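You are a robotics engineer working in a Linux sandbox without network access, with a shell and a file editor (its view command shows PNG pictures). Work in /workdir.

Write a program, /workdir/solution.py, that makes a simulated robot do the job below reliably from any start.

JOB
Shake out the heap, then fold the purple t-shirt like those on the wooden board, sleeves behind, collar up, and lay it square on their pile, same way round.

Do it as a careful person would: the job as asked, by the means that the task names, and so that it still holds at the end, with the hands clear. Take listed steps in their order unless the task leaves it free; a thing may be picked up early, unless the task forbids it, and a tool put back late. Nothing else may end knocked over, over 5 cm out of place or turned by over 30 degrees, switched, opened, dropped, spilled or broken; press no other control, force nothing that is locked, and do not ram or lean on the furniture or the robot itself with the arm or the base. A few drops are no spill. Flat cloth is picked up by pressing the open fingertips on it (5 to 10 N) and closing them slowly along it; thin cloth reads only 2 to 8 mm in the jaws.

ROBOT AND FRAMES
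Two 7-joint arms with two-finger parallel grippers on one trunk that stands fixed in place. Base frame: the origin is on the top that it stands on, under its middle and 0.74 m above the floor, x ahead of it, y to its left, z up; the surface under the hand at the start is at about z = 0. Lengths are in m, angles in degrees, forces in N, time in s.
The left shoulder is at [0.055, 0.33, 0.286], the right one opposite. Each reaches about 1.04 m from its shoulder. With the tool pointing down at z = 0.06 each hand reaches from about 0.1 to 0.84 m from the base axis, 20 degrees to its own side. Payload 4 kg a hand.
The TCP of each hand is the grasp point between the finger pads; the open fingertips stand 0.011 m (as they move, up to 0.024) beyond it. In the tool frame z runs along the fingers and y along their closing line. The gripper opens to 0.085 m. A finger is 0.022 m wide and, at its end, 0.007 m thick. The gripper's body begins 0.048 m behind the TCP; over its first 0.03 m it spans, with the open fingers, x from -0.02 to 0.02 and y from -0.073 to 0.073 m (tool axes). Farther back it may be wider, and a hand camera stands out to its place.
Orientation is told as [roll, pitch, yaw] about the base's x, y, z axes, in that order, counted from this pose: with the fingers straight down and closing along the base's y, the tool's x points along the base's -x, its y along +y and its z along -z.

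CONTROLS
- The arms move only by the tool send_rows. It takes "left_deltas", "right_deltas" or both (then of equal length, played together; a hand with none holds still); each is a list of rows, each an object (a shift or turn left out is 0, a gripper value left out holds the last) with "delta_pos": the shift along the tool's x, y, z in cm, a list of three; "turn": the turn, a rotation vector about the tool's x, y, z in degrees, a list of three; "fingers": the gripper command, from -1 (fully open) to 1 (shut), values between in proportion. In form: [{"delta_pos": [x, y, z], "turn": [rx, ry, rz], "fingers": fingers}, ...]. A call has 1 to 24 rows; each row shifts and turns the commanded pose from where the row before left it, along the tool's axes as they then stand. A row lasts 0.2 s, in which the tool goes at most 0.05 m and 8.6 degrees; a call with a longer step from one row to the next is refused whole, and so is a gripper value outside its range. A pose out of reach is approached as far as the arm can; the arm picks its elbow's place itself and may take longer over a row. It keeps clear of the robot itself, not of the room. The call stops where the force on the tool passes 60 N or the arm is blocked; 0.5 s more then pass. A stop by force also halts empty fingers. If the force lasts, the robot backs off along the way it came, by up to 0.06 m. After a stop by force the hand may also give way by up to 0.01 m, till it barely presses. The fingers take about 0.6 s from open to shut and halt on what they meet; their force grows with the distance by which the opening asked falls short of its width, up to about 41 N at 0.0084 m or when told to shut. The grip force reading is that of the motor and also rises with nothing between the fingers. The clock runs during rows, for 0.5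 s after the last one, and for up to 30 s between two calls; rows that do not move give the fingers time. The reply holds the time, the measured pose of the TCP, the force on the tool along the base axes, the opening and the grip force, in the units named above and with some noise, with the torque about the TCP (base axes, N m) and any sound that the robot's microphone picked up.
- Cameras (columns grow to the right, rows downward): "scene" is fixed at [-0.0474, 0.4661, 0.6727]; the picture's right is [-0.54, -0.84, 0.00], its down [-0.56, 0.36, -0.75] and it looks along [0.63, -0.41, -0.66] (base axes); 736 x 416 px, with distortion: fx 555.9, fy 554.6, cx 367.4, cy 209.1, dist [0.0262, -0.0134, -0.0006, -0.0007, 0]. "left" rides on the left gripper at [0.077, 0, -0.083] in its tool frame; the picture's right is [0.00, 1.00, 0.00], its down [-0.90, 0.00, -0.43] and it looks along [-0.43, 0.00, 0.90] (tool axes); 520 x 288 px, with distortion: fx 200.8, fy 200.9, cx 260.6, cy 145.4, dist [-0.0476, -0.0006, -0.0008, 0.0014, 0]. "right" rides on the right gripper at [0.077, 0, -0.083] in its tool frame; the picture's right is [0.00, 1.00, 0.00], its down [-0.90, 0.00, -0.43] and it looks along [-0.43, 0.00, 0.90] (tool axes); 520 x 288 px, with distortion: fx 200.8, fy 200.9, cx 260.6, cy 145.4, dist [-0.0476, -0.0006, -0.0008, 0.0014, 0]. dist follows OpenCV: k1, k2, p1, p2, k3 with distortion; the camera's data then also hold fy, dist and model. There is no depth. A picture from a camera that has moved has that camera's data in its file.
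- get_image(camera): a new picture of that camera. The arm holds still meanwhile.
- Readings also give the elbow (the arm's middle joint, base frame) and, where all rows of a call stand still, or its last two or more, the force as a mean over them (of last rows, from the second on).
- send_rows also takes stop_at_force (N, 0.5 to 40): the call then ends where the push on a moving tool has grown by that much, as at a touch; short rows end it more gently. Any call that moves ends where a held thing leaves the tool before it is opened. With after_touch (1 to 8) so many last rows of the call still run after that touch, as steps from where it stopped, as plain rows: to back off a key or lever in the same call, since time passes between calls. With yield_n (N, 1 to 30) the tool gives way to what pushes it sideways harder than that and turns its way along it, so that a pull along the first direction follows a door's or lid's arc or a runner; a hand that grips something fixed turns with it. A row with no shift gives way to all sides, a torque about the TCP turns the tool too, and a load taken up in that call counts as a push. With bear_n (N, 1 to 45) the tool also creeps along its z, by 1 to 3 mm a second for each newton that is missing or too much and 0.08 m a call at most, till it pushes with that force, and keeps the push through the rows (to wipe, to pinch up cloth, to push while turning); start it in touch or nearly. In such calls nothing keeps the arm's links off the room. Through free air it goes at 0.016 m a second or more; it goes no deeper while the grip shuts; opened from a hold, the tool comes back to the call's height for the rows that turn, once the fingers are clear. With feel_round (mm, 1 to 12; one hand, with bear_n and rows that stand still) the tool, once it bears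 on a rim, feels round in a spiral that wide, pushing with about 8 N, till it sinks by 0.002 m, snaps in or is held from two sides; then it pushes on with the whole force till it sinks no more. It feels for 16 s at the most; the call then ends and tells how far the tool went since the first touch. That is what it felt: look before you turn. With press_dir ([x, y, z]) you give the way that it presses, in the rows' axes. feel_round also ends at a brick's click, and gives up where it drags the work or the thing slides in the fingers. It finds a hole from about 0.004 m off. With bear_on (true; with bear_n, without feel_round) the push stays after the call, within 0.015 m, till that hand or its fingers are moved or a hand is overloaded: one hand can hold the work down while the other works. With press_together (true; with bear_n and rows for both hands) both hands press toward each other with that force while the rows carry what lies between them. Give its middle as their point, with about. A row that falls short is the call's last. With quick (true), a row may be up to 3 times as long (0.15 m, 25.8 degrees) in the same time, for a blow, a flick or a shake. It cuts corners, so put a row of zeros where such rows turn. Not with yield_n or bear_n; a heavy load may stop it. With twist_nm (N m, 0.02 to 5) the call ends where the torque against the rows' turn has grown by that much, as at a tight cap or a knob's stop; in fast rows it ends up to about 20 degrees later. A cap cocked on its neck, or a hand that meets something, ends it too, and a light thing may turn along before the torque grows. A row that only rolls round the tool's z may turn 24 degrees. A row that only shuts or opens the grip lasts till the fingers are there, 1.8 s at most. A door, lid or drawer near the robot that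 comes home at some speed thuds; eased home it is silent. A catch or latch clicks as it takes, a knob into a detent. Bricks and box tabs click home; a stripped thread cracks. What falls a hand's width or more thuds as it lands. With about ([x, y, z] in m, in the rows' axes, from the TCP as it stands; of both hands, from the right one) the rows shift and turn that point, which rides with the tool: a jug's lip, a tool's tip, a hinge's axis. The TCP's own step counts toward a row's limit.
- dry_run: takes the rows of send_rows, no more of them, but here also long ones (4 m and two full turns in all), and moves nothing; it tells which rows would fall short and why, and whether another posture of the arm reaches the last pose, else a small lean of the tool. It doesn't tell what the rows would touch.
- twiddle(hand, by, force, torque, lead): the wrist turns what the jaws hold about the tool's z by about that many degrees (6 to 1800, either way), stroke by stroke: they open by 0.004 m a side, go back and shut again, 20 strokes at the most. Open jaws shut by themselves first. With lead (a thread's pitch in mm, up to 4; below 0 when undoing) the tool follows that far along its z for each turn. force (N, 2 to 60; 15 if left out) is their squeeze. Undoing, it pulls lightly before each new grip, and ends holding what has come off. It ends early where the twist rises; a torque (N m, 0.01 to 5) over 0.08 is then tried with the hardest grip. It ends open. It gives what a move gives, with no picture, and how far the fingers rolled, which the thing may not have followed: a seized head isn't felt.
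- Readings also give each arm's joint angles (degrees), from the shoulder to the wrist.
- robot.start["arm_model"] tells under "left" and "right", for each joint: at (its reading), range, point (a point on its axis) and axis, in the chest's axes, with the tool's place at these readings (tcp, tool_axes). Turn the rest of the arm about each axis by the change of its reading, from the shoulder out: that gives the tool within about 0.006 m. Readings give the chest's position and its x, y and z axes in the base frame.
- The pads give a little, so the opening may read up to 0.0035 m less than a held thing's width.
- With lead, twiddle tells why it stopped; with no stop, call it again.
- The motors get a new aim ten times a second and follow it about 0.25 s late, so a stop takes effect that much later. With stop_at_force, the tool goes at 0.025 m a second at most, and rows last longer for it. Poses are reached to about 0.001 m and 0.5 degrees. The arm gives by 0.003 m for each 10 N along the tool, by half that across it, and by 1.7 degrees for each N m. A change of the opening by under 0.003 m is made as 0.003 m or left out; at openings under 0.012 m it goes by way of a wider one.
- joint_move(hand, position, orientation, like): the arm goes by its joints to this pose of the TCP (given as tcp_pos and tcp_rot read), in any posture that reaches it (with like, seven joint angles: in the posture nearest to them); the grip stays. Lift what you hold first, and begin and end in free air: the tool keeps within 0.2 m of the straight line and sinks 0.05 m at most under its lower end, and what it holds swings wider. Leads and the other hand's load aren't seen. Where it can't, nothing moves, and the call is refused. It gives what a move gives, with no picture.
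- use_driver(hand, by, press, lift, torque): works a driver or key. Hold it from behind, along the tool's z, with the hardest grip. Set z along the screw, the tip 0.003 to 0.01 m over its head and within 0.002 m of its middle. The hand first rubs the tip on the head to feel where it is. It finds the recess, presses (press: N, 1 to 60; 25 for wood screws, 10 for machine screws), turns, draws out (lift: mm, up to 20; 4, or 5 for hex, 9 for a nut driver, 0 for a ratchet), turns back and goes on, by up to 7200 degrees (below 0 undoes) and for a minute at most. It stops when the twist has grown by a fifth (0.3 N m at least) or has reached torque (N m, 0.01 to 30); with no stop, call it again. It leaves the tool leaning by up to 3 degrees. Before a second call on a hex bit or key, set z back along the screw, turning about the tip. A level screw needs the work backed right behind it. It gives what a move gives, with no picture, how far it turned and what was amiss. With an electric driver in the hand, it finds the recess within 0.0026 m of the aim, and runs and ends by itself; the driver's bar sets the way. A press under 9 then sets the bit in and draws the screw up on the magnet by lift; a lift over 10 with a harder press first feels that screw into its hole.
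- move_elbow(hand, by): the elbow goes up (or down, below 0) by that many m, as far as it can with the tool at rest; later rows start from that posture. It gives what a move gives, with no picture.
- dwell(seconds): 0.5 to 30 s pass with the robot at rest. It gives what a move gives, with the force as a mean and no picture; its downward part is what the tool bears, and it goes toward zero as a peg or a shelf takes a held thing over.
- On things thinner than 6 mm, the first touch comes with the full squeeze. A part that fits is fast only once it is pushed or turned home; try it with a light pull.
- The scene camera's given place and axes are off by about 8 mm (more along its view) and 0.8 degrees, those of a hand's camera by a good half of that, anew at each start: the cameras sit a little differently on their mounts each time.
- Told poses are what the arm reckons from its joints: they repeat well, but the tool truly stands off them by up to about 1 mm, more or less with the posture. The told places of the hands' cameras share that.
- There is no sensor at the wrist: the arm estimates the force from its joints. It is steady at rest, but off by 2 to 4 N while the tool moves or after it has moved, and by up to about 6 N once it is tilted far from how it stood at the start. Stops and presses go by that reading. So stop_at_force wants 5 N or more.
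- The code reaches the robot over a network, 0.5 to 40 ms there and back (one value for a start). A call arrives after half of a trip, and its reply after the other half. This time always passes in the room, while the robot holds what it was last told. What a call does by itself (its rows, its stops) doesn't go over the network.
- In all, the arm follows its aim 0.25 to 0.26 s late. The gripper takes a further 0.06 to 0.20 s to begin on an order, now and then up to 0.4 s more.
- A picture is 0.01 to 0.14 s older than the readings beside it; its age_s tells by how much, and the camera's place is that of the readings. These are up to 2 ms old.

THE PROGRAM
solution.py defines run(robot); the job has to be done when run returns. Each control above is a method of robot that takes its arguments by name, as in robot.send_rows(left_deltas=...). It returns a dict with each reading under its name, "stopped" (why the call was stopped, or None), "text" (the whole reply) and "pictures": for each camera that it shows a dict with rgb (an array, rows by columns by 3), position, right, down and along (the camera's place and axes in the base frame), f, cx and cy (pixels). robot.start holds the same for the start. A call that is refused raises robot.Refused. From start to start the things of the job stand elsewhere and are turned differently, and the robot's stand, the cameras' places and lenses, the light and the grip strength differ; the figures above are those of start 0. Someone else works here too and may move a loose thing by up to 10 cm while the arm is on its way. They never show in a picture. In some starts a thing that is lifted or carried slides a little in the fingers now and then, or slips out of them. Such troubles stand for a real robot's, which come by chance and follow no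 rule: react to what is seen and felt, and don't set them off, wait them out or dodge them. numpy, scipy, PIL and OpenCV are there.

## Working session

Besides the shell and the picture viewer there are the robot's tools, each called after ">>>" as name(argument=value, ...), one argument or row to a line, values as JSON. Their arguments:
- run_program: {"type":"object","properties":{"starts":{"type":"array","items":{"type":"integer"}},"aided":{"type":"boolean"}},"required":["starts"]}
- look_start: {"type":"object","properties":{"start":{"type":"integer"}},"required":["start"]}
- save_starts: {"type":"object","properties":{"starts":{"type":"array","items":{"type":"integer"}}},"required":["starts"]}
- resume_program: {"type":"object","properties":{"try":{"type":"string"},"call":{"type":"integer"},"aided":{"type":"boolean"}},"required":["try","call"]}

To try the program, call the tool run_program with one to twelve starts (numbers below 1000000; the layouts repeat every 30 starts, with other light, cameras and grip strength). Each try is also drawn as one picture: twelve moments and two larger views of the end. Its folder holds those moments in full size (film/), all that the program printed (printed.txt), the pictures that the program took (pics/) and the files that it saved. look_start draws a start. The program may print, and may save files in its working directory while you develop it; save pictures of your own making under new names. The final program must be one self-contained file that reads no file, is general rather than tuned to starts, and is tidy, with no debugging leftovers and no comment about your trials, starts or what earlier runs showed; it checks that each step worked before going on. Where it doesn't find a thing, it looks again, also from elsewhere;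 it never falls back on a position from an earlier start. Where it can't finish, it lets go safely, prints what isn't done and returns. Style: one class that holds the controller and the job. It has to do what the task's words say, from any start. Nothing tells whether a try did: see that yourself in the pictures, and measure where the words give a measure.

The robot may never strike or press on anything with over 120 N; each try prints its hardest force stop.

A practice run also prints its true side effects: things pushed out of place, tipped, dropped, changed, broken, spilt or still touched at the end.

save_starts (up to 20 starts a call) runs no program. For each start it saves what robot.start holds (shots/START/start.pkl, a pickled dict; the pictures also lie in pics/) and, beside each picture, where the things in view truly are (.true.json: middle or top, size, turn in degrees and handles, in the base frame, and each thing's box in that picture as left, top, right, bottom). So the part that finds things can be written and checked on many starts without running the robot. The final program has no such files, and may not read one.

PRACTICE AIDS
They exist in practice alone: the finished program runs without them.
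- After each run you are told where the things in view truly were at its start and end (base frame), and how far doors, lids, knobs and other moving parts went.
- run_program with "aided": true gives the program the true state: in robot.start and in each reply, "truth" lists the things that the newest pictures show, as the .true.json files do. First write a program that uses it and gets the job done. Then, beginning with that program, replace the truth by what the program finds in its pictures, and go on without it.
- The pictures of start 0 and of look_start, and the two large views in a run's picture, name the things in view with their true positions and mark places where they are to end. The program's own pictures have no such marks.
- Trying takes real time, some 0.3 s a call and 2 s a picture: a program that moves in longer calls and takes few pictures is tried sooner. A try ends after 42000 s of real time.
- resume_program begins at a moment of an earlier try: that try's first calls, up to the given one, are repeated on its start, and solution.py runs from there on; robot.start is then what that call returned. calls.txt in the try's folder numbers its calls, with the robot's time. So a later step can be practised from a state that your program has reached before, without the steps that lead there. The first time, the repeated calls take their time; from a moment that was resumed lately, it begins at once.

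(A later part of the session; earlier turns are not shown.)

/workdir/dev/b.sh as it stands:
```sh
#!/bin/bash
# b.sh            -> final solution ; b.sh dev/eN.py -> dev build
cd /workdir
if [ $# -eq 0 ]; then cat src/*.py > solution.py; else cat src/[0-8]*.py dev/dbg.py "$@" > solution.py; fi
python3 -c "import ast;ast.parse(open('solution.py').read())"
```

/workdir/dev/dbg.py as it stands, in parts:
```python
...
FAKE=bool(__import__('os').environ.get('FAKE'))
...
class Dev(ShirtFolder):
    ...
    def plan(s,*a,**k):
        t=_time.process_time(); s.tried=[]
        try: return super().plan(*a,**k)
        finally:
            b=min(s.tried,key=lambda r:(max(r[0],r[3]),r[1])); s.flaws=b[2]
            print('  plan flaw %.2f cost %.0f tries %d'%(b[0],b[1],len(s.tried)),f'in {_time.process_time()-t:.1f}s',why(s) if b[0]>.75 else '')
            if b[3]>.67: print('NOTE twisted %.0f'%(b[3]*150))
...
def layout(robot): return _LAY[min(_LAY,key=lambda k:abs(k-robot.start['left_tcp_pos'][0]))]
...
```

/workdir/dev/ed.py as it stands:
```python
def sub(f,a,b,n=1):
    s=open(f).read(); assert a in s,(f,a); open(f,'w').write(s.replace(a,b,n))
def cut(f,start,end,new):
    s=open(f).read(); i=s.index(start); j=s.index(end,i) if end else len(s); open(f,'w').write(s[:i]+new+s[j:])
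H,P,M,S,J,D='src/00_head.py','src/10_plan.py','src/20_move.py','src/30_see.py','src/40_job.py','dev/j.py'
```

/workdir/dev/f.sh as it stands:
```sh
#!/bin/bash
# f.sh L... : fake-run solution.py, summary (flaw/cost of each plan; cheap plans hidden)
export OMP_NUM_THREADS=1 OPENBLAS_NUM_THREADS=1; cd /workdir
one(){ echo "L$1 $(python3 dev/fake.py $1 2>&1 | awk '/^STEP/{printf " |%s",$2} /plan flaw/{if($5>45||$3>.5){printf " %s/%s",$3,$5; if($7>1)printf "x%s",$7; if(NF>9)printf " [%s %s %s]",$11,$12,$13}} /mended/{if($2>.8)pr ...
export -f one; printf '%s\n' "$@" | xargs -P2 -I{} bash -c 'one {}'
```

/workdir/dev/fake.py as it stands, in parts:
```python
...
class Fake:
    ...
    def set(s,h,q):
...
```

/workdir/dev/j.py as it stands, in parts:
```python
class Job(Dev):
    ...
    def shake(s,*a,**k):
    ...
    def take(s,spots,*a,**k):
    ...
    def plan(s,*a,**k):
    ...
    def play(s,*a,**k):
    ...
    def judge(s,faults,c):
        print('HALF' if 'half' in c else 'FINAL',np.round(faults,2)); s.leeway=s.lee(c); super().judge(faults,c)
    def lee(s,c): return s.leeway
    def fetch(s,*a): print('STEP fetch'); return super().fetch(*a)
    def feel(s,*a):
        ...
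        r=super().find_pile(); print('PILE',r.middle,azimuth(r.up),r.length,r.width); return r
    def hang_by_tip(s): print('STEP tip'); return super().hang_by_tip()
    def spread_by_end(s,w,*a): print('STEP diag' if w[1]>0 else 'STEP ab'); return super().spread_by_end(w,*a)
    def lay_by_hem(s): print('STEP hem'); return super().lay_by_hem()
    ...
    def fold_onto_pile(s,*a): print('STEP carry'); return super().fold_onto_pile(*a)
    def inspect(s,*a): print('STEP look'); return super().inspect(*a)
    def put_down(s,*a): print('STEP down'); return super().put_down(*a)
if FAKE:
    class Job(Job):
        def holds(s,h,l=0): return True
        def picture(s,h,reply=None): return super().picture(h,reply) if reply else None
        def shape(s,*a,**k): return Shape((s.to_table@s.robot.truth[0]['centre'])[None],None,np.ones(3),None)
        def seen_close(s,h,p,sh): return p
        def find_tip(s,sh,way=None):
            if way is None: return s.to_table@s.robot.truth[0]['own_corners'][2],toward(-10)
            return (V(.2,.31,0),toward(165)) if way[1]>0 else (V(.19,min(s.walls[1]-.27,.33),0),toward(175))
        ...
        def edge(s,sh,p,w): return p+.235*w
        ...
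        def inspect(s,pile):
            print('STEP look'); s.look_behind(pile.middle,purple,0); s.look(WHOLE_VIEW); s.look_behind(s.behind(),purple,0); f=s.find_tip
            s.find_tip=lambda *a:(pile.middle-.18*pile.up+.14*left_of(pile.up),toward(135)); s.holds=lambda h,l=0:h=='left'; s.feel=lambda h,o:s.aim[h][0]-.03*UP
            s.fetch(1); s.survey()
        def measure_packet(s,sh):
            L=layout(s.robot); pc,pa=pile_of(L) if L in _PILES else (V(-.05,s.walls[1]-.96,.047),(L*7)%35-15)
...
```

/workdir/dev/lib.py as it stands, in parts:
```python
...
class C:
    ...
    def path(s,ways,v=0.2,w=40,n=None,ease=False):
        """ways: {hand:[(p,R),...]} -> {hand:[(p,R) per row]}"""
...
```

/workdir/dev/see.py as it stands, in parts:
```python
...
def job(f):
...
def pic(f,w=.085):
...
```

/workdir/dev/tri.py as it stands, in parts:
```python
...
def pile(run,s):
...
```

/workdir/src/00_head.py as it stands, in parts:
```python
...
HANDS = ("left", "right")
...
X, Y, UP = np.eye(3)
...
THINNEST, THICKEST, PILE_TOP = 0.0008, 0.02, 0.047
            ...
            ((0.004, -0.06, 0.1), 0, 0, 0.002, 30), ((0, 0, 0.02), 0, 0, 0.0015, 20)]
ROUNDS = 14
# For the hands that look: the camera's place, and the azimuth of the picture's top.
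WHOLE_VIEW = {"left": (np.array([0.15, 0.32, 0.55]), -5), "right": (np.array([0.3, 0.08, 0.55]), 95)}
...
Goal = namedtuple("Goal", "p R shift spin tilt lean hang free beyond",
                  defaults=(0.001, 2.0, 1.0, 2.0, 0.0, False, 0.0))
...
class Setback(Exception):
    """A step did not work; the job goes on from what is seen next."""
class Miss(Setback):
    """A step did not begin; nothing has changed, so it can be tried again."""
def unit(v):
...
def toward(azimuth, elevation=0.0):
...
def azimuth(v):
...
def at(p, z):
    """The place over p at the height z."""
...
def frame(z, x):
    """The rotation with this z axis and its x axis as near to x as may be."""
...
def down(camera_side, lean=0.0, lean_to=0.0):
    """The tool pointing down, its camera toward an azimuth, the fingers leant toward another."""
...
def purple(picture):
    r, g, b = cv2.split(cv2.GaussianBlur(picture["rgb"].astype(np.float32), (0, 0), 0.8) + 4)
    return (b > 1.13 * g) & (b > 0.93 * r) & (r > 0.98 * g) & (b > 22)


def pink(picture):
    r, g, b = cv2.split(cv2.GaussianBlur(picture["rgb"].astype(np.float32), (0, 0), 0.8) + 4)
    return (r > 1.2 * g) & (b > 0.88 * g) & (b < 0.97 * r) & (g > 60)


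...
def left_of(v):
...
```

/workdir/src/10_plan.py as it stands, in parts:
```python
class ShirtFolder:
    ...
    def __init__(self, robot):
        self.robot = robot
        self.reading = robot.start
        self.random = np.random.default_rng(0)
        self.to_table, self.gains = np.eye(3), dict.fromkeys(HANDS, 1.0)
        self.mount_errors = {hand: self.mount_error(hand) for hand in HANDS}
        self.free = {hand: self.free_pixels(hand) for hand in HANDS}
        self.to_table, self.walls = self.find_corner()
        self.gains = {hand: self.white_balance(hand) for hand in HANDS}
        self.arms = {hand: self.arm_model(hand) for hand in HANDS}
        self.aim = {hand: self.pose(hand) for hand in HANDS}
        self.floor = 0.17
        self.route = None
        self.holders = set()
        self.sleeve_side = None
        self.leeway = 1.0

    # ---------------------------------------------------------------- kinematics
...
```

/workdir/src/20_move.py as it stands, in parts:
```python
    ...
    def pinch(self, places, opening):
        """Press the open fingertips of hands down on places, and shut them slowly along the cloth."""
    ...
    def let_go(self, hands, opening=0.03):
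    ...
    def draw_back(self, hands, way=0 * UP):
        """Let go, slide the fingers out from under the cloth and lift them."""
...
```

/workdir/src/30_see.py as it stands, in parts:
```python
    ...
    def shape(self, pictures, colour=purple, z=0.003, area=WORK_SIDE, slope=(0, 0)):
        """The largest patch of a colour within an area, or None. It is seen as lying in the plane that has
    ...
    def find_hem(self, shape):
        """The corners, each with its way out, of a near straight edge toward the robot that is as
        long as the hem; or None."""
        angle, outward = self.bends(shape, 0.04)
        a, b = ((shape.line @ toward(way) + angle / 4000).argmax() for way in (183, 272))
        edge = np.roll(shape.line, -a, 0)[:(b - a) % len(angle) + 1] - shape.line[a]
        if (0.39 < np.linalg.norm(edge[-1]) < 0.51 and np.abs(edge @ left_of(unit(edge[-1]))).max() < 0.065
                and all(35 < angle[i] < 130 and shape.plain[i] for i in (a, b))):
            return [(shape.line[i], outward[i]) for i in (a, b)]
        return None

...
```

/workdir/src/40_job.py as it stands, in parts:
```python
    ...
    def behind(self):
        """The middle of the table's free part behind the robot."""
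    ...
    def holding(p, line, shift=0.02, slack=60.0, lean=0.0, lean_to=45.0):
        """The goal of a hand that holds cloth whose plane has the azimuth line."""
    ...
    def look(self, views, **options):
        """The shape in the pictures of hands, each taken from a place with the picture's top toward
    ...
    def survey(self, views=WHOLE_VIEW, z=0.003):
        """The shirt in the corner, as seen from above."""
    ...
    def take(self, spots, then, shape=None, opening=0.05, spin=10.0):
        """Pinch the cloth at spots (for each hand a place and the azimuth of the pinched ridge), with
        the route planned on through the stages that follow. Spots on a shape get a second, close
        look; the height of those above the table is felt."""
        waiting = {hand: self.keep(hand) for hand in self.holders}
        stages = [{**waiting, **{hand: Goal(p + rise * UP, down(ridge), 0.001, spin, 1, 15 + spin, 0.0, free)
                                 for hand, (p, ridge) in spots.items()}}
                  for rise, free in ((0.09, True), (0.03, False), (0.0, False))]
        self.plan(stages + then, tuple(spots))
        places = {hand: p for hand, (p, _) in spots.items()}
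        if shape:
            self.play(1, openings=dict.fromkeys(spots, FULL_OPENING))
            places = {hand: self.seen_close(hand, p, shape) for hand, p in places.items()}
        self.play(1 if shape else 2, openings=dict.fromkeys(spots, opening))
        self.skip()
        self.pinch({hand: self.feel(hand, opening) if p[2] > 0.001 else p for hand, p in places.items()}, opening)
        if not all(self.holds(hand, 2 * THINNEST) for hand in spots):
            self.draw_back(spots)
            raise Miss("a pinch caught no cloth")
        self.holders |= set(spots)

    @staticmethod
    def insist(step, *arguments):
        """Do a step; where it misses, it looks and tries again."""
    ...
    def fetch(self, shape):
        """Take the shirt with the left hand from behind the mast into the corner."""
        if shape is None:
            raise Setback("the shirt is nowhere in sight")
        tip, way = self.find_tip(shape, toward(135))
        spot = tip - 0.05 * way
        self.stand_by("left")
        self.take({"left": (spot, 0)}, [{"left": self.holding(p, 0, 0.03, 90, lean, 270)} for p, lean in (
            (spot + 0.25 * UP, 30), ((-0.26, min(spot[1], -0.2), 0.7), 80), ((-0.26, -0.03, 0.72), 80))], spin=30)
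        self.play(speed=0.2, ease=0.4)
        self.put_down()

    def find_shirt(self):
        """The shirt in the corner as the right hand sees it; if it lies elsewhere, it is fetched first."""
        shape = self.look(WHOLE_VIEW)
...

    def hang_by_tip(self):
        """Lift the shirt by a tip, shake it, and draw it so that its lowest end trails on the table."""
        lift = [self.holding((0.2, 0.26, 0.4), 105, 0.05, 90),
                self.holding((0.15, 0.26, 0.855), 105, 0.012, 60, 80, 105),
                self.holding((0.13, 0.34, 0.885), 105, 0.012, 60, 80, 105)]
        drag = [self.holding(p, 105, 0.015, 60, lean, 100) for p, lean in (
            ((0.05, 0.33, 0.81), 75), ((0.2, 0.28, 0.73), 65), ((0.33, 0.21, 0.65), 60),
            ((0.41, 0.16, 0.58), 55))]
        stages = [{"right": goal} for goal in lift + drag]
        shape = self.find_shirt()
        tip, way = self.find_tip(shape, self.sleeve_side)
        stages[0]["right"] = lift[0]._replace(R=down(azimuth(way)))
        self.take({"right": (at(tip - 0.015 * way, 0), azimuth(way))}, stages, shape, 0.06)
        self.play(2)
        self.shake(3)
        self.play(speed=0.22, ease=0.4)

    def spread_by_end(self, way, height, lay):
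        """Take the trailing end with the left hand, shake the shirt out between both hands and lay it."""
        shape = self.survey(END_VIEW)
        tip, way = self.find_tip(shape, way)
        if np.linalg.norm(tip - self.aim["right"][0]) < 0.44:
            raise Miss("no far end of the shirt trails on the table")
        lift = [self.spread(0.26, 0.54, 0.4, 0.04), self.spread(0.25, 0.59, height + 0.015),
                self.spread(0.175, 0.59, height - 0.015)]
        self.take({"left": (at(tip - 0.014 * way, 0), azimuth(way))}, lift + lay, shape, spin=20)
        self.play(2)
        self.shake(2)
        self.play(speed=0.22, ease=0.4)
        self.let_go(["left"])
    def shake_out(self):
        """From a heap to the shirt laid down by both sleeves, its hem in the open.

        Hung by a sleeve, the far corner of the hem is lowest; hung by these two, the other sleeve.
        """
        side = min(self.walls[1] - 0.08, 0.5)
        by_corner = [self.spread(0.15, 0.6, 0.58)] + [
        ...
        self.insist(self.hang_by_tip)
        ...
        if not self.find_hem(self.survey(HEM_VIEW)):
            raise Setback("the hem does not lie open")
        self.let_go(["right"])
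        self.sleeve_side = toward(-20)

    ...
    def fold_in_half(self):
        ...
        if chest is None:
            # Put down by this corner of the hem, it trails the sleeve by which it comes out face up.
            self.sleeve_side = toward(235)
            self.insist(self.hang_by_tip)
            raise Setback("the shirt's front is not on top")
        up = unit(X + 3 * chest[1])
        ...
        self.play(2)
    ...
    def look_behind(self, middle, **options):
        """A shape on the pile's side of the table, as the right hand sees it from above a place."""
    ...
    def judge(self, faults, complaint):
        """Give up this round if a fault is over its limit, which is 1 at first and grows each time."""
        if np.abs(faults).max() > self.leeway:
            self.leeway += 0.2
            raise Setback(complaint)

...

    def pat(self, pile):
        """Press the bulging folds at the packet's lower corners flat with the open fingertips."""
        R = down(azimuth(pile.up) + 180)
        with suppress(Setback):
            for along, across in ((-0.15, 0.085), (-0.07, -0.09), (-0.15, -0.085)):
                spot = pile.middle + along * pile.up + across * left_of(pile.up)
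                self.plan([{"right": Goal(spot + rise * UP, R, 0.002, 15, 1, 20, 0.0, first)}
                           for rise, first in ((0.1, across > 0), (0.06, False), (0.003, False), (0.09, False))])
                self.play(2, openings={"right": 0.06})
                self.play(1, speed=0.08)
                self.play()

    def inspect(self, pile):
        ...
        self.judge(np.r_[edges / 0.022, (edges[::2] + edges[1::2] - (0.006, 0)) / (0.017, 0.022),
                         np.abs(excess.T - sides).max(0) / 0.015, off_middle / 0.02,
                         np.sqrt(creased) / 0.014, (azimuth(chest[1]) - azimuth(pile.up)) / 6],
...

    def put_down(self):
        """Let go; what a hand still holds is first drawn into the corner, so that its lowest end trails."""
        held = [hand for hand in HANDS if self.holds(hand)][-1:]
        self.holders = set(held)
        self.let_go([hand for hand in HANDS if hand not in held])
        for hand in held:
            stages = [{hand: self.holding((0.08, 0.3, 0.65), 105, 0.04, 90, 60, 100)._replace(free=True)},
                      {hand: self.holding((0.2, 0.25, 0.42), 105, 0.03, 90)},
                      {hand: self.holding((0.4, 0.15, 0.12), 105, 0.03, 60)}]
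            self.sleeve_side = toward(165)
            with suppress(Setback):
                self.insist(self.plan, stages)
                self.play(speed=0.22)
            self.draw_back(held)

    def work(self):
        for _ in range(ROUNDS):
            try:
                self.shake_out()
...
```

```bash
cd /workdir && cat > /tmp/p.py <<'E'
exec(open('dev/ed.py').read())
sub(H,'(b > 1.13 * g) & (b > 0.93 * r) & (r > 0.98 * g) & (b > 22)','(b > 1.1 * g) & (b > 0.885 * r) & (r > 1.04 * g) & (b > 22)')
sub(H,'(r > 1.2 * g) & (b > 0.88 * g) & (b < 0.97 * r) & (g > 60)','(r > 1.25 * g) & (b > 0.855 * g) & (b < 0.885 * r) & (g > 60)')
E
python3 /tmp/p.py; python3 dev/fin.py 023 33 36 37 38 39 41 42 43 45 47 48 49; ST=pat python3 dev/fin.py 025 60 61 62 63 64 65 66 68 69 70 74 76; grep -h HALF runs/023_start*/log.txt
```

```text
s33  358x282 max TBLR  -6  18  24 -10 | med  -6   6  24 -10 | size  12  14 | uneven   9  13   9   2 | mid,crease,ang [-0.1  0.  -0.1] worst 1.07@2
s36  358x284 max TBLR  -7  24   4 -12 | med  -8   7   3 -11 | size  17  -7 | uneven  13  20   3   1 | mid,crease,ang [-0.1  0.  -0.7] worst 1.31@7
s37  359x286 max TBLR   7  -7   5   4 | med   8 -10   4  -2 | size   0   9 | uneven   7   6   9   9 | mid,crease,ang [-0.   0.   0.4] worst 0.58@8
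s38  359x286 max TBLR  -2   7   2  15 | med  -4  -8  -2   4 | size   5  17 | uneven   9  16   9  11 | mid,crease,ang [0.3 0.  0. ] worst 1.07@7
s39  361x286 max TBLR  -5   3  18   4 | med  -8  -5  19   3 | size  -2  22 | uneven   9   8   4   9 | mid,crease,ang [0.5 0.  0.1] worst 1.00@5
s39  361x286 max TBLR  -2   5  -1   4 | med  -6  -4  -1   4 | size   3   3 | uneven   5  10   2   4 | mid,crease,ang [ 0.2  0.  -0.1] worst 0.66@7
s41  360x286 max TBLR   7 -12  16  -8 | med   6 -16  16  -7 | size  -6   8 | uneven  10   5   6   3 | mid,crease,ang [-0.1  0.   0.3] worst 0.75@2
s41  360x286 max TBLR  14  -1   1  -6 | med  10  -7   0  -6 | size  14  -5 | uneven   9   8   4   5 | mid,crease,ang [-0.5  0.   0.3] worst 0.66@0
s42  361x286 max TBLR  -6  25   3  -1 | med  -8  12   0  -1 | size  19   2 | uneven  16  15  12   5 | mid,crease,ang [ 0.2  0.  -0.5] worst 1.12@1
s43  358x285 max TBLR   1  -3   6   8 | med   1  -3   3   4 | size  -2  14 | uneven  11   3   6   9 | mid,crease,ang [ 0.2  0.  -0.3] worst 0.76@6
s45  360x285 max TBLR  -2  15  14   1 | med  -5   5  15   0 | size  12  15 | uneven   5  13   7   2 | mid,crease,ang [-0.3  0.   0.2] worst 0.86@7
s47  360x286 max TBLR  -1 -11   9  -3 | med   0 -12   8  -4 | size -12   6 | uneven   6   4   5   4 | mid,crease,ang [-0.2  2.2 -0.1] worst 2.18@11
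s48  358x284 max TBLR  -8  27  16  -1 | med  -9  11  14  -4 | size  19  15 | uneven   6  19   9   5 | mid,crease,ang [-0.1  0.  -0.6] worst 1.28@7
s49  360x286 max TBLR  -5  14   1   1 | med  -6  -2   1   1 | size   9   3 | uneven   7  18   3   4 | mid,crease,ang [ 0.2  0.5 -0.3] worst 1.19@7
s60  360x285 max TBLR  15   8  -1   2 | med   7   4  -1   1 | size  23   1 | uneven  35   6   8  12 | mid,crease,ang [-0.3  1.2  0.3] worst 2.33@6
s61  359x285 max TBLR   3  22   0  -9 | med  -2   5   1  -9 | size  25  -9 | uneven  20  21   7   5 | mid,crease,ang [-0.5  0.  -0.4] worst 1.40@7
s62  359x285 max TBLR   9  -2   2   4 | med   9 -13   2   4 | size   7   6 | uneven  11  14   4   7 | mid,crease,ang [ 0.1  1.  -0.1] worst 0.99@11
s63  359x285 max TBLR  12   4   2   2 | med   9   0   2   2 | size  16   4 | uneven   8   6   4   8 | mid,crease,ang [0.2 0.  0.2] worst 0.61@4
s64  358x284 max TBLR  17  29   6  -3 | med   3   3   9  -3 | size  46   3 | uneven  28  30  14   5 | mid,crease,ang [0.1 0.7 0.1] worst 2.35@4
s65  358x284 max TBLR  11   9   1 -11 | med  -8   7   2 -11 | size  20 -10 | uneven  32   5  13   7 | mid,crease,ang [-0.1  1.2  0. ] worst 2.16@6
s66  359x286 max TBLR  15  26   0  -4 | med  -6  15   0  -4 | size  40  -4 | uneven  26  14  14  11 | mid,crease,ang [-0.3  0.8  0.2] worst 2.03@4
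s68  362x288 max TBLR  12   2  -2   1 | med  11  -8  -2   0 | size  14  -1 | uneven  27  12   3   6 | mid,crease,ang [-0.3  1.9 -0.4] worst 1.93@11
s69  358x285 max TBLR  14   1   1  -6 | med   8  -1   3  -6 | size  15  -5 | uneven  34   6   5   6 | mid,crease,ang [-0.1  1.1  0.4] worst 2.26@6
s70  360x287 max TBLR  17  -2   4  -1 | med  16  -7   7  -1 | size  16   3 | uneven  31   7   8  10 | mid,crease,ang [ 0.1  1.6 -0. ] worst 2.08@6
s74  360x286 max TBLR  16   4   2   0 | med  14  -2   4  -3 | size  20   2 | uneven  33   8   4  11 | mid,crease,ang [-0.1  0.1  0.3] worst 2.22@6
s76  360x285 max TBLR  11  40  -1  -3 | med  -7  10  -1  -4 | size  52  -4 | uneven  31  33   7   4 | mid,crease,ang [-0.3  0.   0.2] worst 2.69@4
HALF [-0.09  0.12 -0.77 -0.73]
HALF [ 0.12 -0.42 -0.12  0.35]
HALF [-0.06 -0.4   0.17  0.09]
HALF [-0.22  0.24  0.08  0.26]
HALF [0.02 0.59 0.23 0.38]
HALF [ 0.29  1.04 -0.23  0.34]
HALF [-0.66  0.22 -0.18  0.03]
HALF [ 0.09  0.71 -0.35  0.13]
HALF [ 0.12  0.11 -0.33  0.22]
HALF [ 0.43 -0.28  0.36  0.46]
HALF [-0.06  0.89  0.14  0.17]
HALF [0.29 0.96 0.14 0.29]
HALF [-0.09  0.71 -0.55  0.07]
HALF [-0.25  0.25  0.16  0.2 ]
```

```bash
cd /workdir && cat > /tmp/h.py <<'E'
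import sys,subprocess; sys.path.insert(0,'dev')
from see import *
for run,ss in (('023',(33,36,37,38,39,41,42,43,45,47,48,49)),('025',(60,61,62,63,64,65,66,68,69,70,74,76))):
  for s in ss:
    out=subprocess.run(['python3','dev/pl.py',run,str(s)],capture_output=True,text=True).stdout.split()[1:]
    idx=[i for i,x in enumerate(out) if x.startswith('hem') and not out[i-1].startswith('hem')]
    r=[]
    for i in idx:
      for k in (i-1,i):
        f=f'runs/{run}_start{s}/pics/'+out[k].split(':')[1]+'.png'; c=job(f); sh=c.shape([pic(f)]); h=c.find_hem(sh)
        if h:
            bad=sh.line[~sh.plain]; r.append('%.2f['%np.linalg.norm(h[0][0]-h[1][0])+' '.join('%.0f'%(1e3*np.linalg.norm(bad-p,axis=1).min(initial=.3)) for p,_ in h)+']')
        else: r.append('None')
    print(s,*r)
E
python3 /tmp/h.py
```

```text
33 0.46[289 176] 0.46[271 233] 0.47[275 195] 0.47[275 227]
36 0.47[300 162] 0.47[275 190]
37 0.47[300 188] 0.48[295 213] 0.47[300 215] 0.47[271 247]
38 0.45[300 174] 0.45[278 235] 0.49[300 207] 0.48[272 213]
39 0.43[300 181] 0.44[293 228] 0.45[300 193] 0.45[288 221]
41 0.47[299 171] 0.47[256 195] 0.46[255 164] 0.46[223 181]
42 0.47[300 169] 0.47[282 190]
43 0.46[285 147] 0.46[274 214] 0.47[175 2] None
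45 0.47[300 164] 0.47[274 197]
47 0.46[300 201] 0.46[300 221]
48 0.44[300 172] 0.44[279 199] 0.47[300 227] 0.47[293 249]
49 0.46[274 170] 0.46[262 210]
60 0.45[300 164] 0.45[266 187]
61 0.48[300 168] 0.47[288 192]
62 0.46[285 163] 0.46[265 218]
63 0.45[293 178] 0.45[280 230]
64 0.45[292 159] 0.45[281 226]
65 0.47[300 156] 0.47[275 185]
66 0.47[300 155] 0.47[283 178]
68 0.47[294 168] 0.46[271 223]
69 0.45[285 171] 0.45[259 220]
70 0.46[291 157] 0.46[233 147]
74 0.46[270 126] 0.47[244 176]
76 0.46[276 162] 0.45[263 223]
```

```bash
cd /workdir && cat > /tmp/p.py <<'E'
exec(open('dev/ed.py').read())
sub(S,'''        if (0.39 < np.linalg.norm(edge[-1]) < 0.51 and np.abs(edge @ left_of(unit(edge[-1]))).max() < 0.065
                and all(35 < angle[i] < 130 and shape.plain[i] for i in (a, b))):''','''        plain = ndimage.minimum_filter1d(shape.plain, 41, mode="wrap")
        if (0.39 < np.linalg.norm(edge[-1]) < 0.51 and np.abs(edge @ left_of(unit(edge[-1]))).max() < 0.065
                and all(35 < angle[i] < 130 and plain[i] for i in (a, b))):''')
sub(J,'np.abs(excess.T - sides).max(0) / 0.015','np.abs(excess.T - sides).max(0) / (0.019, 0.015, 0.015, 0.015)')
cut(J,'    def hang_by_tip','    def spread_by_end','''    def hang_by_tip(self):
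        """Lift the shirt by a tip, shake it, and draw it so that its lowest end trails on the table."""
        lift = [self.holding((0.2, 0.26, 0.4), 105, 0.05, 90),
                self.holding((0.15, 0.26, 0.855), 105, 0.012, 60, 80, 105),
                self.holding((0.13, 0.34, 0.885), 105, 0.012, 60, 80, 105)]
        drag = [self.holding(p, 105, 0.015, 60, lean, 100) for p, lean in (
            ((0.05, 0.33, 0.81), 75), ((0.2, 0.28, 0.73), 65), ((0.33, 0.21, 0.65), 60),
            ((0.41, 0.16, 0.58), 55))]
        stages = [{"right": goal} for goal in lift + drag]
        if self.holders:
            self.plan(stages)
        else:
            shape = self.find_shirt()
            tip, way = self.find_tip(shape, self.sleeve_side)
            stages[0]["right"] = lift[0]._replace(R=down(azimuth(way)))
            self.take({"right": (at(tip - 0.015 * way, 0), azimuth(way))}, stages, shape, 0.06)
        self.play(2)
        self.shake(3)
        self.play(speed=0.22, ease=0.4)

    def change_ends(self):
        """Lay the shirt down so that the next round begins at the end opposite a tip."""
        self.insist(self.hang_by_tip)
        self.insist(self.plan, [{"right": self.holding((0.42, 0.1, 0.15), 105, 0.03)}])
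        self.play(speed=0.22)
        self.draw_back(["right"])
        self.sleeve_side = toward(145)

''')
sub(J,'''            raise Setback("the hem does not lie open")
        self.let_go(["right"])''','''            self.change_ends()
            raise Setback("the hem does not lie open")
        self.let_go(["right"])''')
sub(J,'''            # Put down by this corner of the hem, it trails the sleeve by which it comes out face up.
            self.sleeve_side = toward(235)
            self.insist(self.hang_by_tip)
''','''            # Opposite this corner of the hem is the sleeve by which the shirt comes out face up.
            self.sleeve_side = toward(235)
            self.change_ends()
''')
cut(J,'    def put_down','    def work','''    def put_down(self):
        """Let go; what a hand still holds is first shaken over the corner and drawn out on the table."""
        held = [hand for hand in HANDS if self.holds(hand)][-1:]
        self.holders = set(held)
        self.let_go([hand for hand in HANDS if hand not in held])
        goals = [self.holding(p, 105, shift, 90, lean, 100) for p, shift, lean in (
            ((0.14, 0.24, 0.7), 0.015, 60), ((0.11, 0.32, 0.73), 0.015, 60), ((0.05, 0.33, 0.56), 0.015, 40),
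            ((0.33, 0.2, 0.42), 0.02, 0), ((0.42, 0.12, 0.14), 0.03, 0))]
        for hand in held:
            self.sleeve_side = toward(160)
            with suppress(Setback):
                self.insist(self.plan, [{hand: goal._replace(free=goal is goals[0])} for goal in goals])
                self.play(1, speed=0.22)
                self.shake(2)
                self.play(speed=0.2, ease=0.4)
            self.draw_back(held)

''')
sub(J,'spot = tip - 0.05 * way','spot = tip - 0.045 * way')
sub(J,'''        self.pinch({hand: self.feel(hand, opening) if p[2] > 0.001 else p for hand, p in places.items()}, opening)
        if not all(self.holds(hand, 2 * THINNEST) for hand in spots):
            self.draw_back(spots)
            raise Miss("a pinch caught no cloth")
        self.holders |= set(spots)
''','''        self.pinch({hand: (self.feel(hand, opening) if p[2] > 0.001 else p) - self.deeper * UP
                    for hand, p in places.items()}, opening)
        if not all(self.holds(hand, 2 * THINNEST) for hand in spots):
            self.deeper = min(self.deeper + 0.0015, 0.004)
            self.draw_back(spots)
            raise Miss("a pinch caught no cloth")
        self.holders, self.deeper = self.holders | set(spots), 0.0
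''')
sub(P,'        self.leeway = 1.0\n','        self.deeper = 0.0\n        self.leeway = 1.0\n')
sub(D,"np.ones(3),None)","np.ones(3),None,None)")
sub(D,"s.look_behind(pile.middle,purple,0); s.look(WHOLE_VIEW); s.look_behind(s.behind(),purple,0)","s.look_behind(pile.middle); s.look(WHOLE_VIEW); s.look_behind(s.behind())")
sub(D,"            s.fetch(1); s.survey()\n","            s.fetch(1); s.find_tip=f; s.holds=lambda h,l=0:True; s.sleeve_side=None; s.change_ends()\n")
sub(D,"    def put_down(s,*a)","    def pat(s,*a): print('STEP pat'); return super().pat(*a)\n    def change_ends(s): print('STEP ends'); return super().change_ends()\n    def put_down(s,*a)")
sub(D,"        if way is None: return s.to_table","        if way is None or not s.holders: return s.to_table")
E
python3 /tmp/p.py; echo 'ROUNDS=2
def exp(robot): Job(robot).work()' > dev/e21.py; sed -i '1i\\' dev/e21.py; dev/b.sh dev/j.py dev/e21.py; NOHEM=1 python3 dev/fake.py 2 | grep -v '^#' | cut -c1-150 | tr '\n' ' ' | sed 's/plan flaw//g; s/tries 1 //g; s/ in [0-9.]*s//g; s/  */ /g; s/STEP/\n/g'
```

```text
walls [0.544 0.436] 45.00000000000001 
 tip 0.10 cost 11 0.11 cost 4 TAKE {'right': ([0.28, 0.15, 0.0], -10)} 0.11 cost 24 
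 diag 0.05 cost 1 TAKE {'left': ([0.214, 0.306, 0.0], 165)} 0.42 cost 71 
 ab 0.13 cost 9 TAKE {'left': ([0.204, 0.165, 0.0], 175)} 0.20 cost 66 0.14 cost 15 
 ends 
 tip 0.11 cost 9 0.07 cost 4 Starting over: the hem does not lie open 
 down 0.06 cost 7 
 tip 0.09 cost 5 0.10 cost 4 TAKE {'right': ([0.28, 0.15, 0.0], -10)} 0.20 cost 50 ctrl off right [-3. -1. 0. -0. -4. 1. 2.] 
 diag 0.08 cost 3 TAKE {'left': ([0.214, 0.306, 0.0], 165)} 0.38 cost 56 ctrl off left [ 2. 0. 3. 0. -4. 0. 3.] 
 ab 0.13 cost 9 TAKE {'left': ([0.204, 0.165, 0.0], 175)} 0.15 cost 60 0.14 cost 15 
 hem 0.07 cost 3 TAKE {'left': ([0.022, 0.258, 0.0], -87), 'right': ([0.343, -0.032, 0.0], 3)} 0.51 cost 229 tries 2 ctrl off right [ 2. 1. -3. -0. 3. 1. -3.] 
 turn 0.13 cost 12 TAKE {'left': ([0.313, 0.358, 0.0], 90), 'right': ([0.313, -0.056, 0.0], 90)} 0.49 cost 235 
 carry 0.12 cost 17 tries 2 PILE [-0.028 -0.511 0.047] -6.000000000000001 0.35 0.28 0.13 cost 6 0.20 cost 6 TAKE {'left': ([0.112, 0.289, 0.0], 0), 'right': ([0.339, 0.289, 0.0], 0)} 0.68 cost 715 tries 3 NOTE twisted 104 0.21 cost 35 
 pat 0.23 cost 41 0.20 cost 36 0.25 cost 27 
 look 0.15 cost 17 0.12 cost 9 0.16 cost 11 
 fetch 0.19 cost 15 TAKE {'left': ([-0.161, -0.384, 0.047], 0)} 0.29 cost 48 tries 3 
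 down 0.83 cost 173 tries 6 knot 3/35 brush19:3.7 brush18:3.7 brush6:3.7 brush7:3.7 
 ends 
 tip 0.13 cost 27 0.10 cost 6 TAKE {'right': ([0.28, 0.15, 0.0], -10)} 0.09 cost 46 0.06 cost 4 The shirt lies folded on the pile. 
```

```bash
cd /workdir && dev/f.sh 0 1 3 5 8 10 14 17 | sed 's/|tip.*|carry/|carry/'; V=1 python3 dev/fake.py 2 | awk '/STEP fetch/{f=1} f' | grep -v '^#' | head -24
```

```text
L1  |carry 0.42/519 |pat 0.30/53 |look |fetch 0.17/70 |down |ends |tip
L0  |carry 0.72/516x4 |pat 0.25/78 |look |fetch 0.21/92 |down |ends |tip
L3  |carry 0.42/573 |pat 0.63/92 0.77/150x5 [1/7 RR0:2.7 RR3:-1.4] |look |fetch 0.59/122 |down |ends |tip
L5  |carry 0.72/755x5 NOTE twisted 104 |pat |look |fetch 0.28/84 |down |ends |tip
L8  |carry 0.39/591x2 0.41/48 |pat 0.75/82x4 [7/10 RR0:-2.6 RR2:-1.8] 0.67/58x2 |look |fetch 0.22/80 |down |ends |tip
L10  |carry 0.55/542x2 |pat |look |fetch 0.25/90 |down |ends |tip
L14  |carry 0.36/539 |pat |look |fetch 0.22/95 |down |ends |tip
L17  |carry 0.70/6x3 0.42/624x2 |pat |look |fetch 0.23/118x2 |down |ends |tip
STEP fetch
  plan flaw 0.15 cost 13 tries 1 in 0.8s 
      [ 59 -30 -49  89 -35 101 -57 116  -7 -28  86  -6  77  13]
TAKE {'left': ([-0.161, -0.384, 0.047], 0)}
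  plan flaw 0.27 cost 105 tries 1 in 2.2s 
      [ -8 -91 -66  48 -61  91 112 113  -6 -24  86  -6  77  14]
      [ -9 -91 -72  53 -68  87 117 113  -7 -24  86  -6  77  13]
      [ -9 -93 -74  55 -70  84 119 113  -7 -24  86  -5  77  13]
      [  3 -80 -60  74 -69  75 126 113 -12 -24  87  -5  77  12]
      [ 15 -61 -41  71 -80  58 131 114 -13 -21  87  -7  77  16]
      [ 47 -64  -5  92 -60  76 132 114  -8 -22  87  -7  77  14]
STEP down
  plan flaw 0.18 cost 26 tries 1 in 2.1s 
      [ 29 -25 -21  71   8  77 104 114 -10 -20  88  -9  77  17]
      [ 25 -29 -15  71  12  76 102 114 -10 -21  89  -9  77  17]
      [ 29 -31  -6  87   5  85 102 114 -10 -21  89  -9  77  17]
      [ 39  10 -10  78  -8  68  96 114 -10 -21  88  -8  77  17]
      [ 49  41  -9  76  -6  51  88 114 -10 -21  88  -8  77  17]
STEP ends
STEP tip
  plan flaw 0.06 cost 7 tries 1 in 0.8s 
      [ 39 -14   6  95  -4  83  22  74 -28  18 102  10  87  -2]
  plan flaw 0.06 cost 2 tries 1 in 0.8s 
      [ 38 -35   5 105  -3  79  16  73  -2   5  86   9  80 -32]
```

```bash
cd /workdir && cat > /tmp/p.py <<'E'
exec(open('dev/ed.py').read())
cut(J,'    def pat','    def inspect','''    def pat(self, pile):
        """Press the bulging folds at the packet's lower corners flat with the fingertips."""
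        with suppress(Setback):
            for i, offset in enumerate(((-0.148, 0.095, 0), (-0.07, -0.1, 0), (-0.148, -0.095, 0))):
                spot = pile.middle + frame(UP, pile.up) @ offset
                self.plan([{"right": Goal(spot + rise * UP, down(215), 0.002, 45, 1.5, 25, 0.0, free)}
                           for rise, free in ((0.1, i == 0), (0.06, False), (0.004, False), (0.09, False))])
                self.play(2, openings={"right": 0.04})
                self.play(1, speed=0.08)
                self.play()

''')
E
python3 /tmp/p.py; dev/b.sh dev/j.py dev/e21.py; dev/f.sh 0 1 2 3 4 6 7 8 9 12 | sed 's/|tip.*|carry/|carry/'; grep -A9 'STEP look' runs/025_start63/log.txt | cut -c1-200 | tail -4;  grep -B8 'STEP pat' runs/025_start6[234]/log.txt | grep dwel | cut -c1-200
```

```text
L1  |carry 0.42/519 |pat 0.33/52 |look |fetch 0.17/62 |down |ends |tip
L0  |carry 0.72/516x4 |pat |look |fetch 0.21/78 |down |ends |tip
L2  |carry 0.50/636 |pat |look |fetch 0.28/128x2 |down |ends |tip
L3  |carry 0.42/573 |pat |look |fetch 0.40/155x2 |down |ends |tip
L4  |carry 0.44/527 |pat |look |fetch 0.46/148x2 |down |ends |tip
L6  |carry 0.55/463 |pat 0.63/83x3 0.57/89x2 0.45/55x2 |look |fetch 0.27/59 |down |ends |tip
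L7  |carry 0.53/656x2 NOTE twisted 101 |pat |look |fetch 0.20/75 |down |ends |tip
L8  |carry 0.39/591x2 0.41/48 |pat |look |fetch 0.22/80 |down |ends |tip
L9  |carry 0.64/7 0.43/612x2 |pat |look |fetch 0.22/93 |down |ends |tip
L12  |carry 0.70/814x3 |pat |look |fetch 0.15/62 |down |ends |tip
#128 pic right own [[0.083, -0.535, 0.049], [0.054, -0.569, 0.053], [-0.011, -0.515, 0.048], [0.02, -0.619, 0.057]] neck [ 0.151 -0.554  0.049] open 0.3
TRUE {"c": [[-0.2079, -0.4271, 0.074], [-0.21, -0.6753, 0.083], [0.1386, -0.6859, 0.055], [0.1174, -0.4101, 0.054]], "m": [-0.046, -0.5621, 0.059], "top": 0.098}
FINAL [-0.37  0.29 -0.1   0.23 -0.1   0.12  0.72  0.74  0.14  0.1   0.75 -0.44 -0.25  0.27]
  plan flaw 0.09 cost 16 tries 1 in 0.4s 
runs/025_start62/log.txt-#131 t290.7 rt6653 dwel  
runs/025_start62/log.txt-#135 t299.3 rt6764 dwel  
runs/025_start63/log.txt-#131 t300.7 rt6566 dwel  
runs/025_start63/log.txt-#135 t312.5 rt6698 dwel  
runs/025_start64/log.txt-#132 t308.0 rt6563 dwel  
runs/025_start64/log.txt-#136 t318.4 rt6694 dwel  
```

```bash
cd /workdir && cat > /tmp/p.py <<'E'
exec(open('dev/ed.py').read())
sub(J,'(0.004, False), (0.09, False)','(0.009, False), (0.09, False)')
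sub(J,'''        if np.abs(faults).max() > self.leeway:
            self.leeway += 0.2
''','''        if np.abs(faults).max() > 1 + 0.12 * self.complaints.count(complaint) ** 2:
            self.complaints.append(complaint)
''')
sub(P,'        self.leeway = 1.0\n','        self.complaints = []\n')
sub(J,'''                self.put_down()
        print("Not done''','''                self.put_down()
            if self.reading["time_s"] > PATIENCE:
                break
        print("Not done''')
sub(H,'ROUNDS = 14\n','# The job is begun anew so many times at most, and not after this time.\nROUNDS, PATIENCE = 16, 1500\n')
sub(D,"s.leeway=s.lee(c); super().judge(faults,c)","super().judge(np.array(faults)*s.lee(c),c)")
sub(D,"def lee(s,c): return s.leeway","def lee(s,c): return 1")
E
python3 /tmp/p.py; cat > dev/e22.py <<'E'


class Job(Job):
    halves=0; finals=0
    def lee(s,c):
        L=layout(s.robot)
        if 'half' in c:
            s.halves+=1
            if s.halves==1 and L in (1,13,7,16):
                if L in (1,13): s.sleeve_side=toward(60)
                return 999
            return .6
        s.finals+=1
        return 999 if s.finals==1 and L not in (1,13,7,16) else 0
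    def hang_by_tip(s):
        if s.reading['time_s']>600: raise TimeoutError
        super().hang_by_tip()
    def pat(s,p):
        if not FAKE:
            print('STEP pre'); s.look_behind(p.middle)
        super().pat(p)
def exp(robot):
    try: Job(robot).work()
    except TimeoutError: print('Not done: time')
E
dev/b.sh dev/j.py dev/e22.py; dev/f.sh 6 11
```

```text
L6  |tip |diag 0.40/57 |ab 0.18/78 |hem 0.68/303x3 |turn 0.20/94 |carry 0.55/463 |pat 0.63/77x3 0.57/91x2 0.45/56x2 |look |fetch 0.27/59 |down |ends |tip
L11  |tip |diag 0.41/69 |ab 0.18/60 |hem 0.46/237 |turn 0.19/82 |carry 0.79/704x5 [67/85 Rlim5:4.9 Rp0:-2.6] |pat 0.33/50 |look |fetch 0.30/63 |down |ends |tip
```

>>> run_program(
  starts=[90,91,92,94,95,96,97,98,101,103,106,107],
  aided=true,
)

```text
start 90: the program ran to its end; ended at 624 s after 295 calls; force stops 0; side effects: daisy tee is still touched; picture: runs/026_start90/film.png
truly, at the start (base frame, m): daisy t-shirt middle [0.36, 0.194, 0.044], its own corners (two of the hem, then the upper outer ends) [[0.3, 0.12, 0.004], [0.354, 0.215, 0.002], [0.396, 0.046, 0.012], [0.269, 0.186, 0.001]], the middle of its top edge [0.46, 0.251, 0.004], 12% lying open
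truly, at the end (base frame, m): daisy t-shirt middle [0.411, 0.006, 0.02], its own corners (two of the hem, then the upper outer ends) [[0.305, 0.32, 0.006], [0.557, 0.191, 0.018], [0.5, -0.07, 0.053], [0.221, -0.185, 0.001]], the middle of its top edge [0.48, -0.198, 0.002], 45% lying open

start 91: the program ran to its end; ended at 656 s after 324 calls; force stops 0; side effects: none; picture: runs/026_start91/film.png
truly, at the start (base frame, m): daisy t-shirt middle [0.413, 0.259, 0.044], its own corners (two of the hem, then the upper outer ends) [[0.363, 0.18, 0.004], [0.405, 0.279, 0.002], [0.467, 0.118, 0.012], [0.324, 0.241, 0.001]], the middle of its top edge [0.506, 0.328, 0.004], 12% lying open
truly, at the end (base frame, m): daisy t-shirt middle [0.482, 0.128, 0.021], its own corners (two of the hem, then the upper outer ends) [[0.616, 0.029, 0.011], [0.556, 0.202, 0.011], [0.446, 0.283, 0.022], [0.336, -0.072, 0.002]], the middle of its top edge [0.385, 0.262, 0.002], 32% lying open

start 92: the program ran to its end; ended at 629 s after 201 calls; force stops 0; side effects: daisy tee is still touched; picture: runs/026_start92/film.png
truly, at the start (base frame, m): daisy t-shirt middle [0.286, 0.045, 0.044], its own corners (two of the hem, then the upper outer ends) [[0.222, -0.025, 0.004], [0.28, 0.066, 0.002], [0.313, -0.104, 0.012], [0.195, 0.043, 0.001]], the middle of its top edge [0.389, 0.096, 0.004], 12% lying open
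truly, at the end (base frame, m): daisy t-shirt middle [0.296, -0.081, 0.008], its own corners (two of the hem, then the upper outer ends) [[0.554, 0.051, 0.002], [0.266, -0.279, 0.005], [0.146, -0.313, 0.002], [0.545, 0.028, 0.006]], the middle of its top edge [0.399, -0.231, 0.002], 49% lying open

start 94: the program ran to its end; ended at 703 s after 321 calls; force stops 0; side effects: none; picture: runs/026_start94/film.png
truly, at the start (base frame, m): daisy t-shirt middle [0.246, 0.087, 0.044], its own corners (two of the hem, then the upper outer ends) [[0.172, 0.029, 0.004], [0.244, 0.109, 0.002], [0.249, -0.064, 0.012], [0.156, 0.1, 0.001]], the middle of its top edge [0.356, 0.121, 0.004], 12% lying open
truly, at the end (base frame, m): daisy t-shirt middle [0.336, -0.169, 0.011], its own corners (two of the hem, then the upper outer ends) [[0.28, 0.175, 0.002], [0.024, -0.128, 0.002], [0.214, -0.366, 0.001], [0.584, -0.054, 0.005]], the middle of its top edge [0.37, -0.212, 0.002], 59% lying open

start 95: the program ran to its end; ended at 640 s after 321 calls; force stops 0; side effects: none; picture: runs/026_start95/film.png
truly, at the start (base frame, m): daisy t-shirt middle [0.408, 0.201, 0.044], its own corners (two of the hem, then the upper outer ends) [[0.338, 0.138, 0.004], [0.405, 0.223, 0.002], [0.422, 0.05, 0.012], [0.317, 0.207, 0.001]], the middle of its top edge [0.516, 0.242, 0.004], 12% lying open
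truly, at the end (base frame, m): daisy t-shirt middle [0.266, 0.031, 0.036], its own corners (two of the hem, then the upper outer ends) [[0.19, 0.082, 0.002], [0.157, -0.035, 0.004], [0.293, 0.026, 0.007], [0.333, 0.088, 0.003]], the middle of its top edge [0.395, 0.087, 0.024], 13% lying open

start 96: the program ran to its end; ended at 508 s after 248 calls; force stops 0; side effects: none; picture: runs/026_start96/film.png
truly, at the start (base frame, m): daisy t-shirt middle [0.402, 0.353, 0.044], its own corners (two of the hem, then the upper outer ends) [[0.325, 0.299, 0.004], [0.402, 0.375, 0.002], [0.396, 0.201, 0.012], [0.313, 0.371, 0.001]], the middle of its top edge [0.514, 0.379, 0.004], 12% lying open
truly, at the end (base frame, m): daisy t-shirt middle [-0.253, -0.118, 0.062], its own corners (two of the hem, then the upper outer ends) [[-0.126, -0.187, 0.049], [-0.165, -0.122, 0.054], [-0.189, -0.103, 0.048], [-0.236, -0.203, 0.064]], the middle of its top edge [-0.087, -0.215, 0.049], 27% lying open; folded pink top middle [-0.229, -0.127, 0.037], turned -123.0 degrees; folded cream top middle [-0.221, -0.125, 0.018], turned -126.0 degrees

start 97: the program ran to its end; ended at 681 s after 336 calls; force stops 0; side effects: daisy tee is still touched; picture: runs/026_start97/film.png
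truly, at the start (base frame, m): daisy t-shirt middle [0.311, 0.276, 0.044], its own corners (two of the hem, then the upper outer ends) [[0.252, 0.202, 0.004], [0.304, 0.297, 0.002], [0.349, 0.129, 0.012], [0.22, 0.267, 0.001]], the middle of its top edge [0.41, 0.334, 0.004], 12% lying open
truly, at the end (base frame, m): daisy t-shirt middle [0.425, 0.013, 0.028], its own corners (two of the hem, then the upper outer ends) [[0.462, -0.194, 0.014], [0.546, -0.102, 0.04], [0.24, -0.097, 0.001], [0.539, 0.196, 0.021]], the middle of its top edge [0.402, 0.201, 0.003], 32% lying open

start 98: the program ran to its end; ended at 520 s after 248 calls; force stops 0; side effects: none; picture: runs/026_start98/film.png
truly, at the start (base frame, m): daisy t-shirt middle [0.251, 0.144, 0.044], its own corners (two of the hem, then the upper outer ends) [[0.173, 0.09, 0.004], [0.251, 0.165, 0.002], [0.244, -0.008, 0.012], [0.162, 0.162, 0.001]], the middle of its top edge [0.363, 0.17, 0.004], 12% lying open
truly, at the end (base frame, m): daisy t-shirt middle [-0.389, -0.268, 0.059], its own corners (two of the hem, then the upper outer ends) [[-0.268, -0.319, 0.059], [-0.297, -0.376, 0.049], [-0.335, -0.234, 0.048], [-0.368, -0.348, 0.057]], the middle of its top edge [-0.239, -0.368, 0.049], 27% lying open; folded pink top middle [-0.381, -0.271, 0.037], turned -125.0 degrees; folded cream top middle [-0.372, -0.269, 0.018], turned -128.0 degrees

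start 101: the program ran to its end; ended at 705 s after 346 calls; force stops 0; side effects: none; picture: runs/026_start101/film.png
truly, at the start (base frame, m): daisy t-shirt middle [0.308, 0.24, 0.044], its own corners (two of the hem, then the upper outer ends) [[0.224, 0.198, 0.004], [0.311, 0.262, 0.002], [0.281, 0.091, 0.012], [0.222, 0.27, 0.001]], the middle of its top edge [0.422, 0.251, 0.004], 12% lying open
truly, at the end (base frame, m): daisy t-shirt middle [-0.317, -0.227, 0.06], its own corners (two of the hem, then the upper outer ends) [[-0.237, -0.297, 0.066], [-0.275, -0.388, 0.049], [-0.272, -0.206, 0.05], [-0.3, -0.315, 0.059]], the middle of its top edge [-0.214, -0.379, 0.049], 28% lying open; folded pink top middle [-0.31, -0.234, 0.037], turned -144.0 degrees; folded cream top middle [-0.301, -0.235, 0.018], turned -147.0 degrees

start 103: the program ran to its end; ended at 627 s after 311 calls; force stops 0; side effects: none; picture: runs/026_start103/film.png
truly, at the start (base frame, m): daisy t-shirt middle [0.32, 0.042, 0.044], its own corners (two of the hem, then the upper outer ends) [[0.275, -0.041, 0.004], [0.31, 0.062, 0.002], [0.384, -0.096, 0.012], [0.232, 0.018, 0.001]], the middle of its top edge [0.408, 0.117, 0.004], 12% lying open
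truly, at the end (base frame, m): daisy t-shirt middle [0.313, 0.028, 0.03], its own corners (two of the hem, then the upper outer ends) [[0.279, 0.145, 0.002], [0.343, 0.171, 0.032], [0.329, -0.297, 0.008], [0.314, 0.187, 0.001]], the middle of its top edge [0.244, -0.009, 0.005], 20% lying open

start 106: the program ran to its end; ended at 541 s after 257 calls; force stops 0; side effects: none; picture: runs/026_start106/film.png
truly, at the start (base frame, m): daisy t-shirt middle [0.353, 0.136, 0.044], its own corners (two of the hem, then the upper outer ends) [[0.271, 0.089, 0.004], [0.354, 0.158, 0.002], [0.334, -0.014, 0.012], [0.265, 0.162, 0.001]], the middle of its top edge [0.466, 0.154, 0.004], 12% lying open
truly, at the end (base frame, m): daisy t-shirt middle [-0.388, -0.242, 0.064], its own corners (two of the hem, then the upper outer ends) [[-0.459, -0.186, 0.075], [-0.4, -0.173, 0.049], [-0.302, -0.245, 0.052], [-0.374, -0.329, 0.052]], the middle of its top edge [-0.243, -0.408, 0.049], 29% lying open; folded pink top middle [-0.35, -0.28, 0.037], turned -142.0 degrees; folded cream top middle [-0.342, -0.28, 0.018], turned -144.0 degrees

start 107: the program ran to its end; ended at 528 s after 249 calls; force stops 0; side effects: none; picture: runs/026_start107/film.png
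truly, at the start (base frame, m): daisy t-shirt middle [0.248, 0.203, 0.044], its own corners (two of the hem, then the upper outer ends) [[0.201, 0.121, 0.004], [0.238, 0.223, 0.002], [0.309, 0.064, 0.012], [0.159, 0.18, 0.001]], the middle of its top edge [0.336, 0.277, 0.004], 12% lying open
truly, at the end (base frame, m): daisy t-shirt middle [-0.401, -0.325, 0.059], its own corners (two of the hem, then the upper outer ends) [[-0.26, -0.37, 0.053], [-0.327, -0.414, 0.056], [-0.344, -0.326, 0.048], [-0.395, -0.385, 0.064]], the middle of its top edge [-0.265, -0.446, 0.05], 29% lying open; folded pink top middle [-0.392, -0.324, 0.037], turned -134.0 degrees; folded cream top middle [-0.383, -0.323, 0.018], turned -137.0 degrees
```

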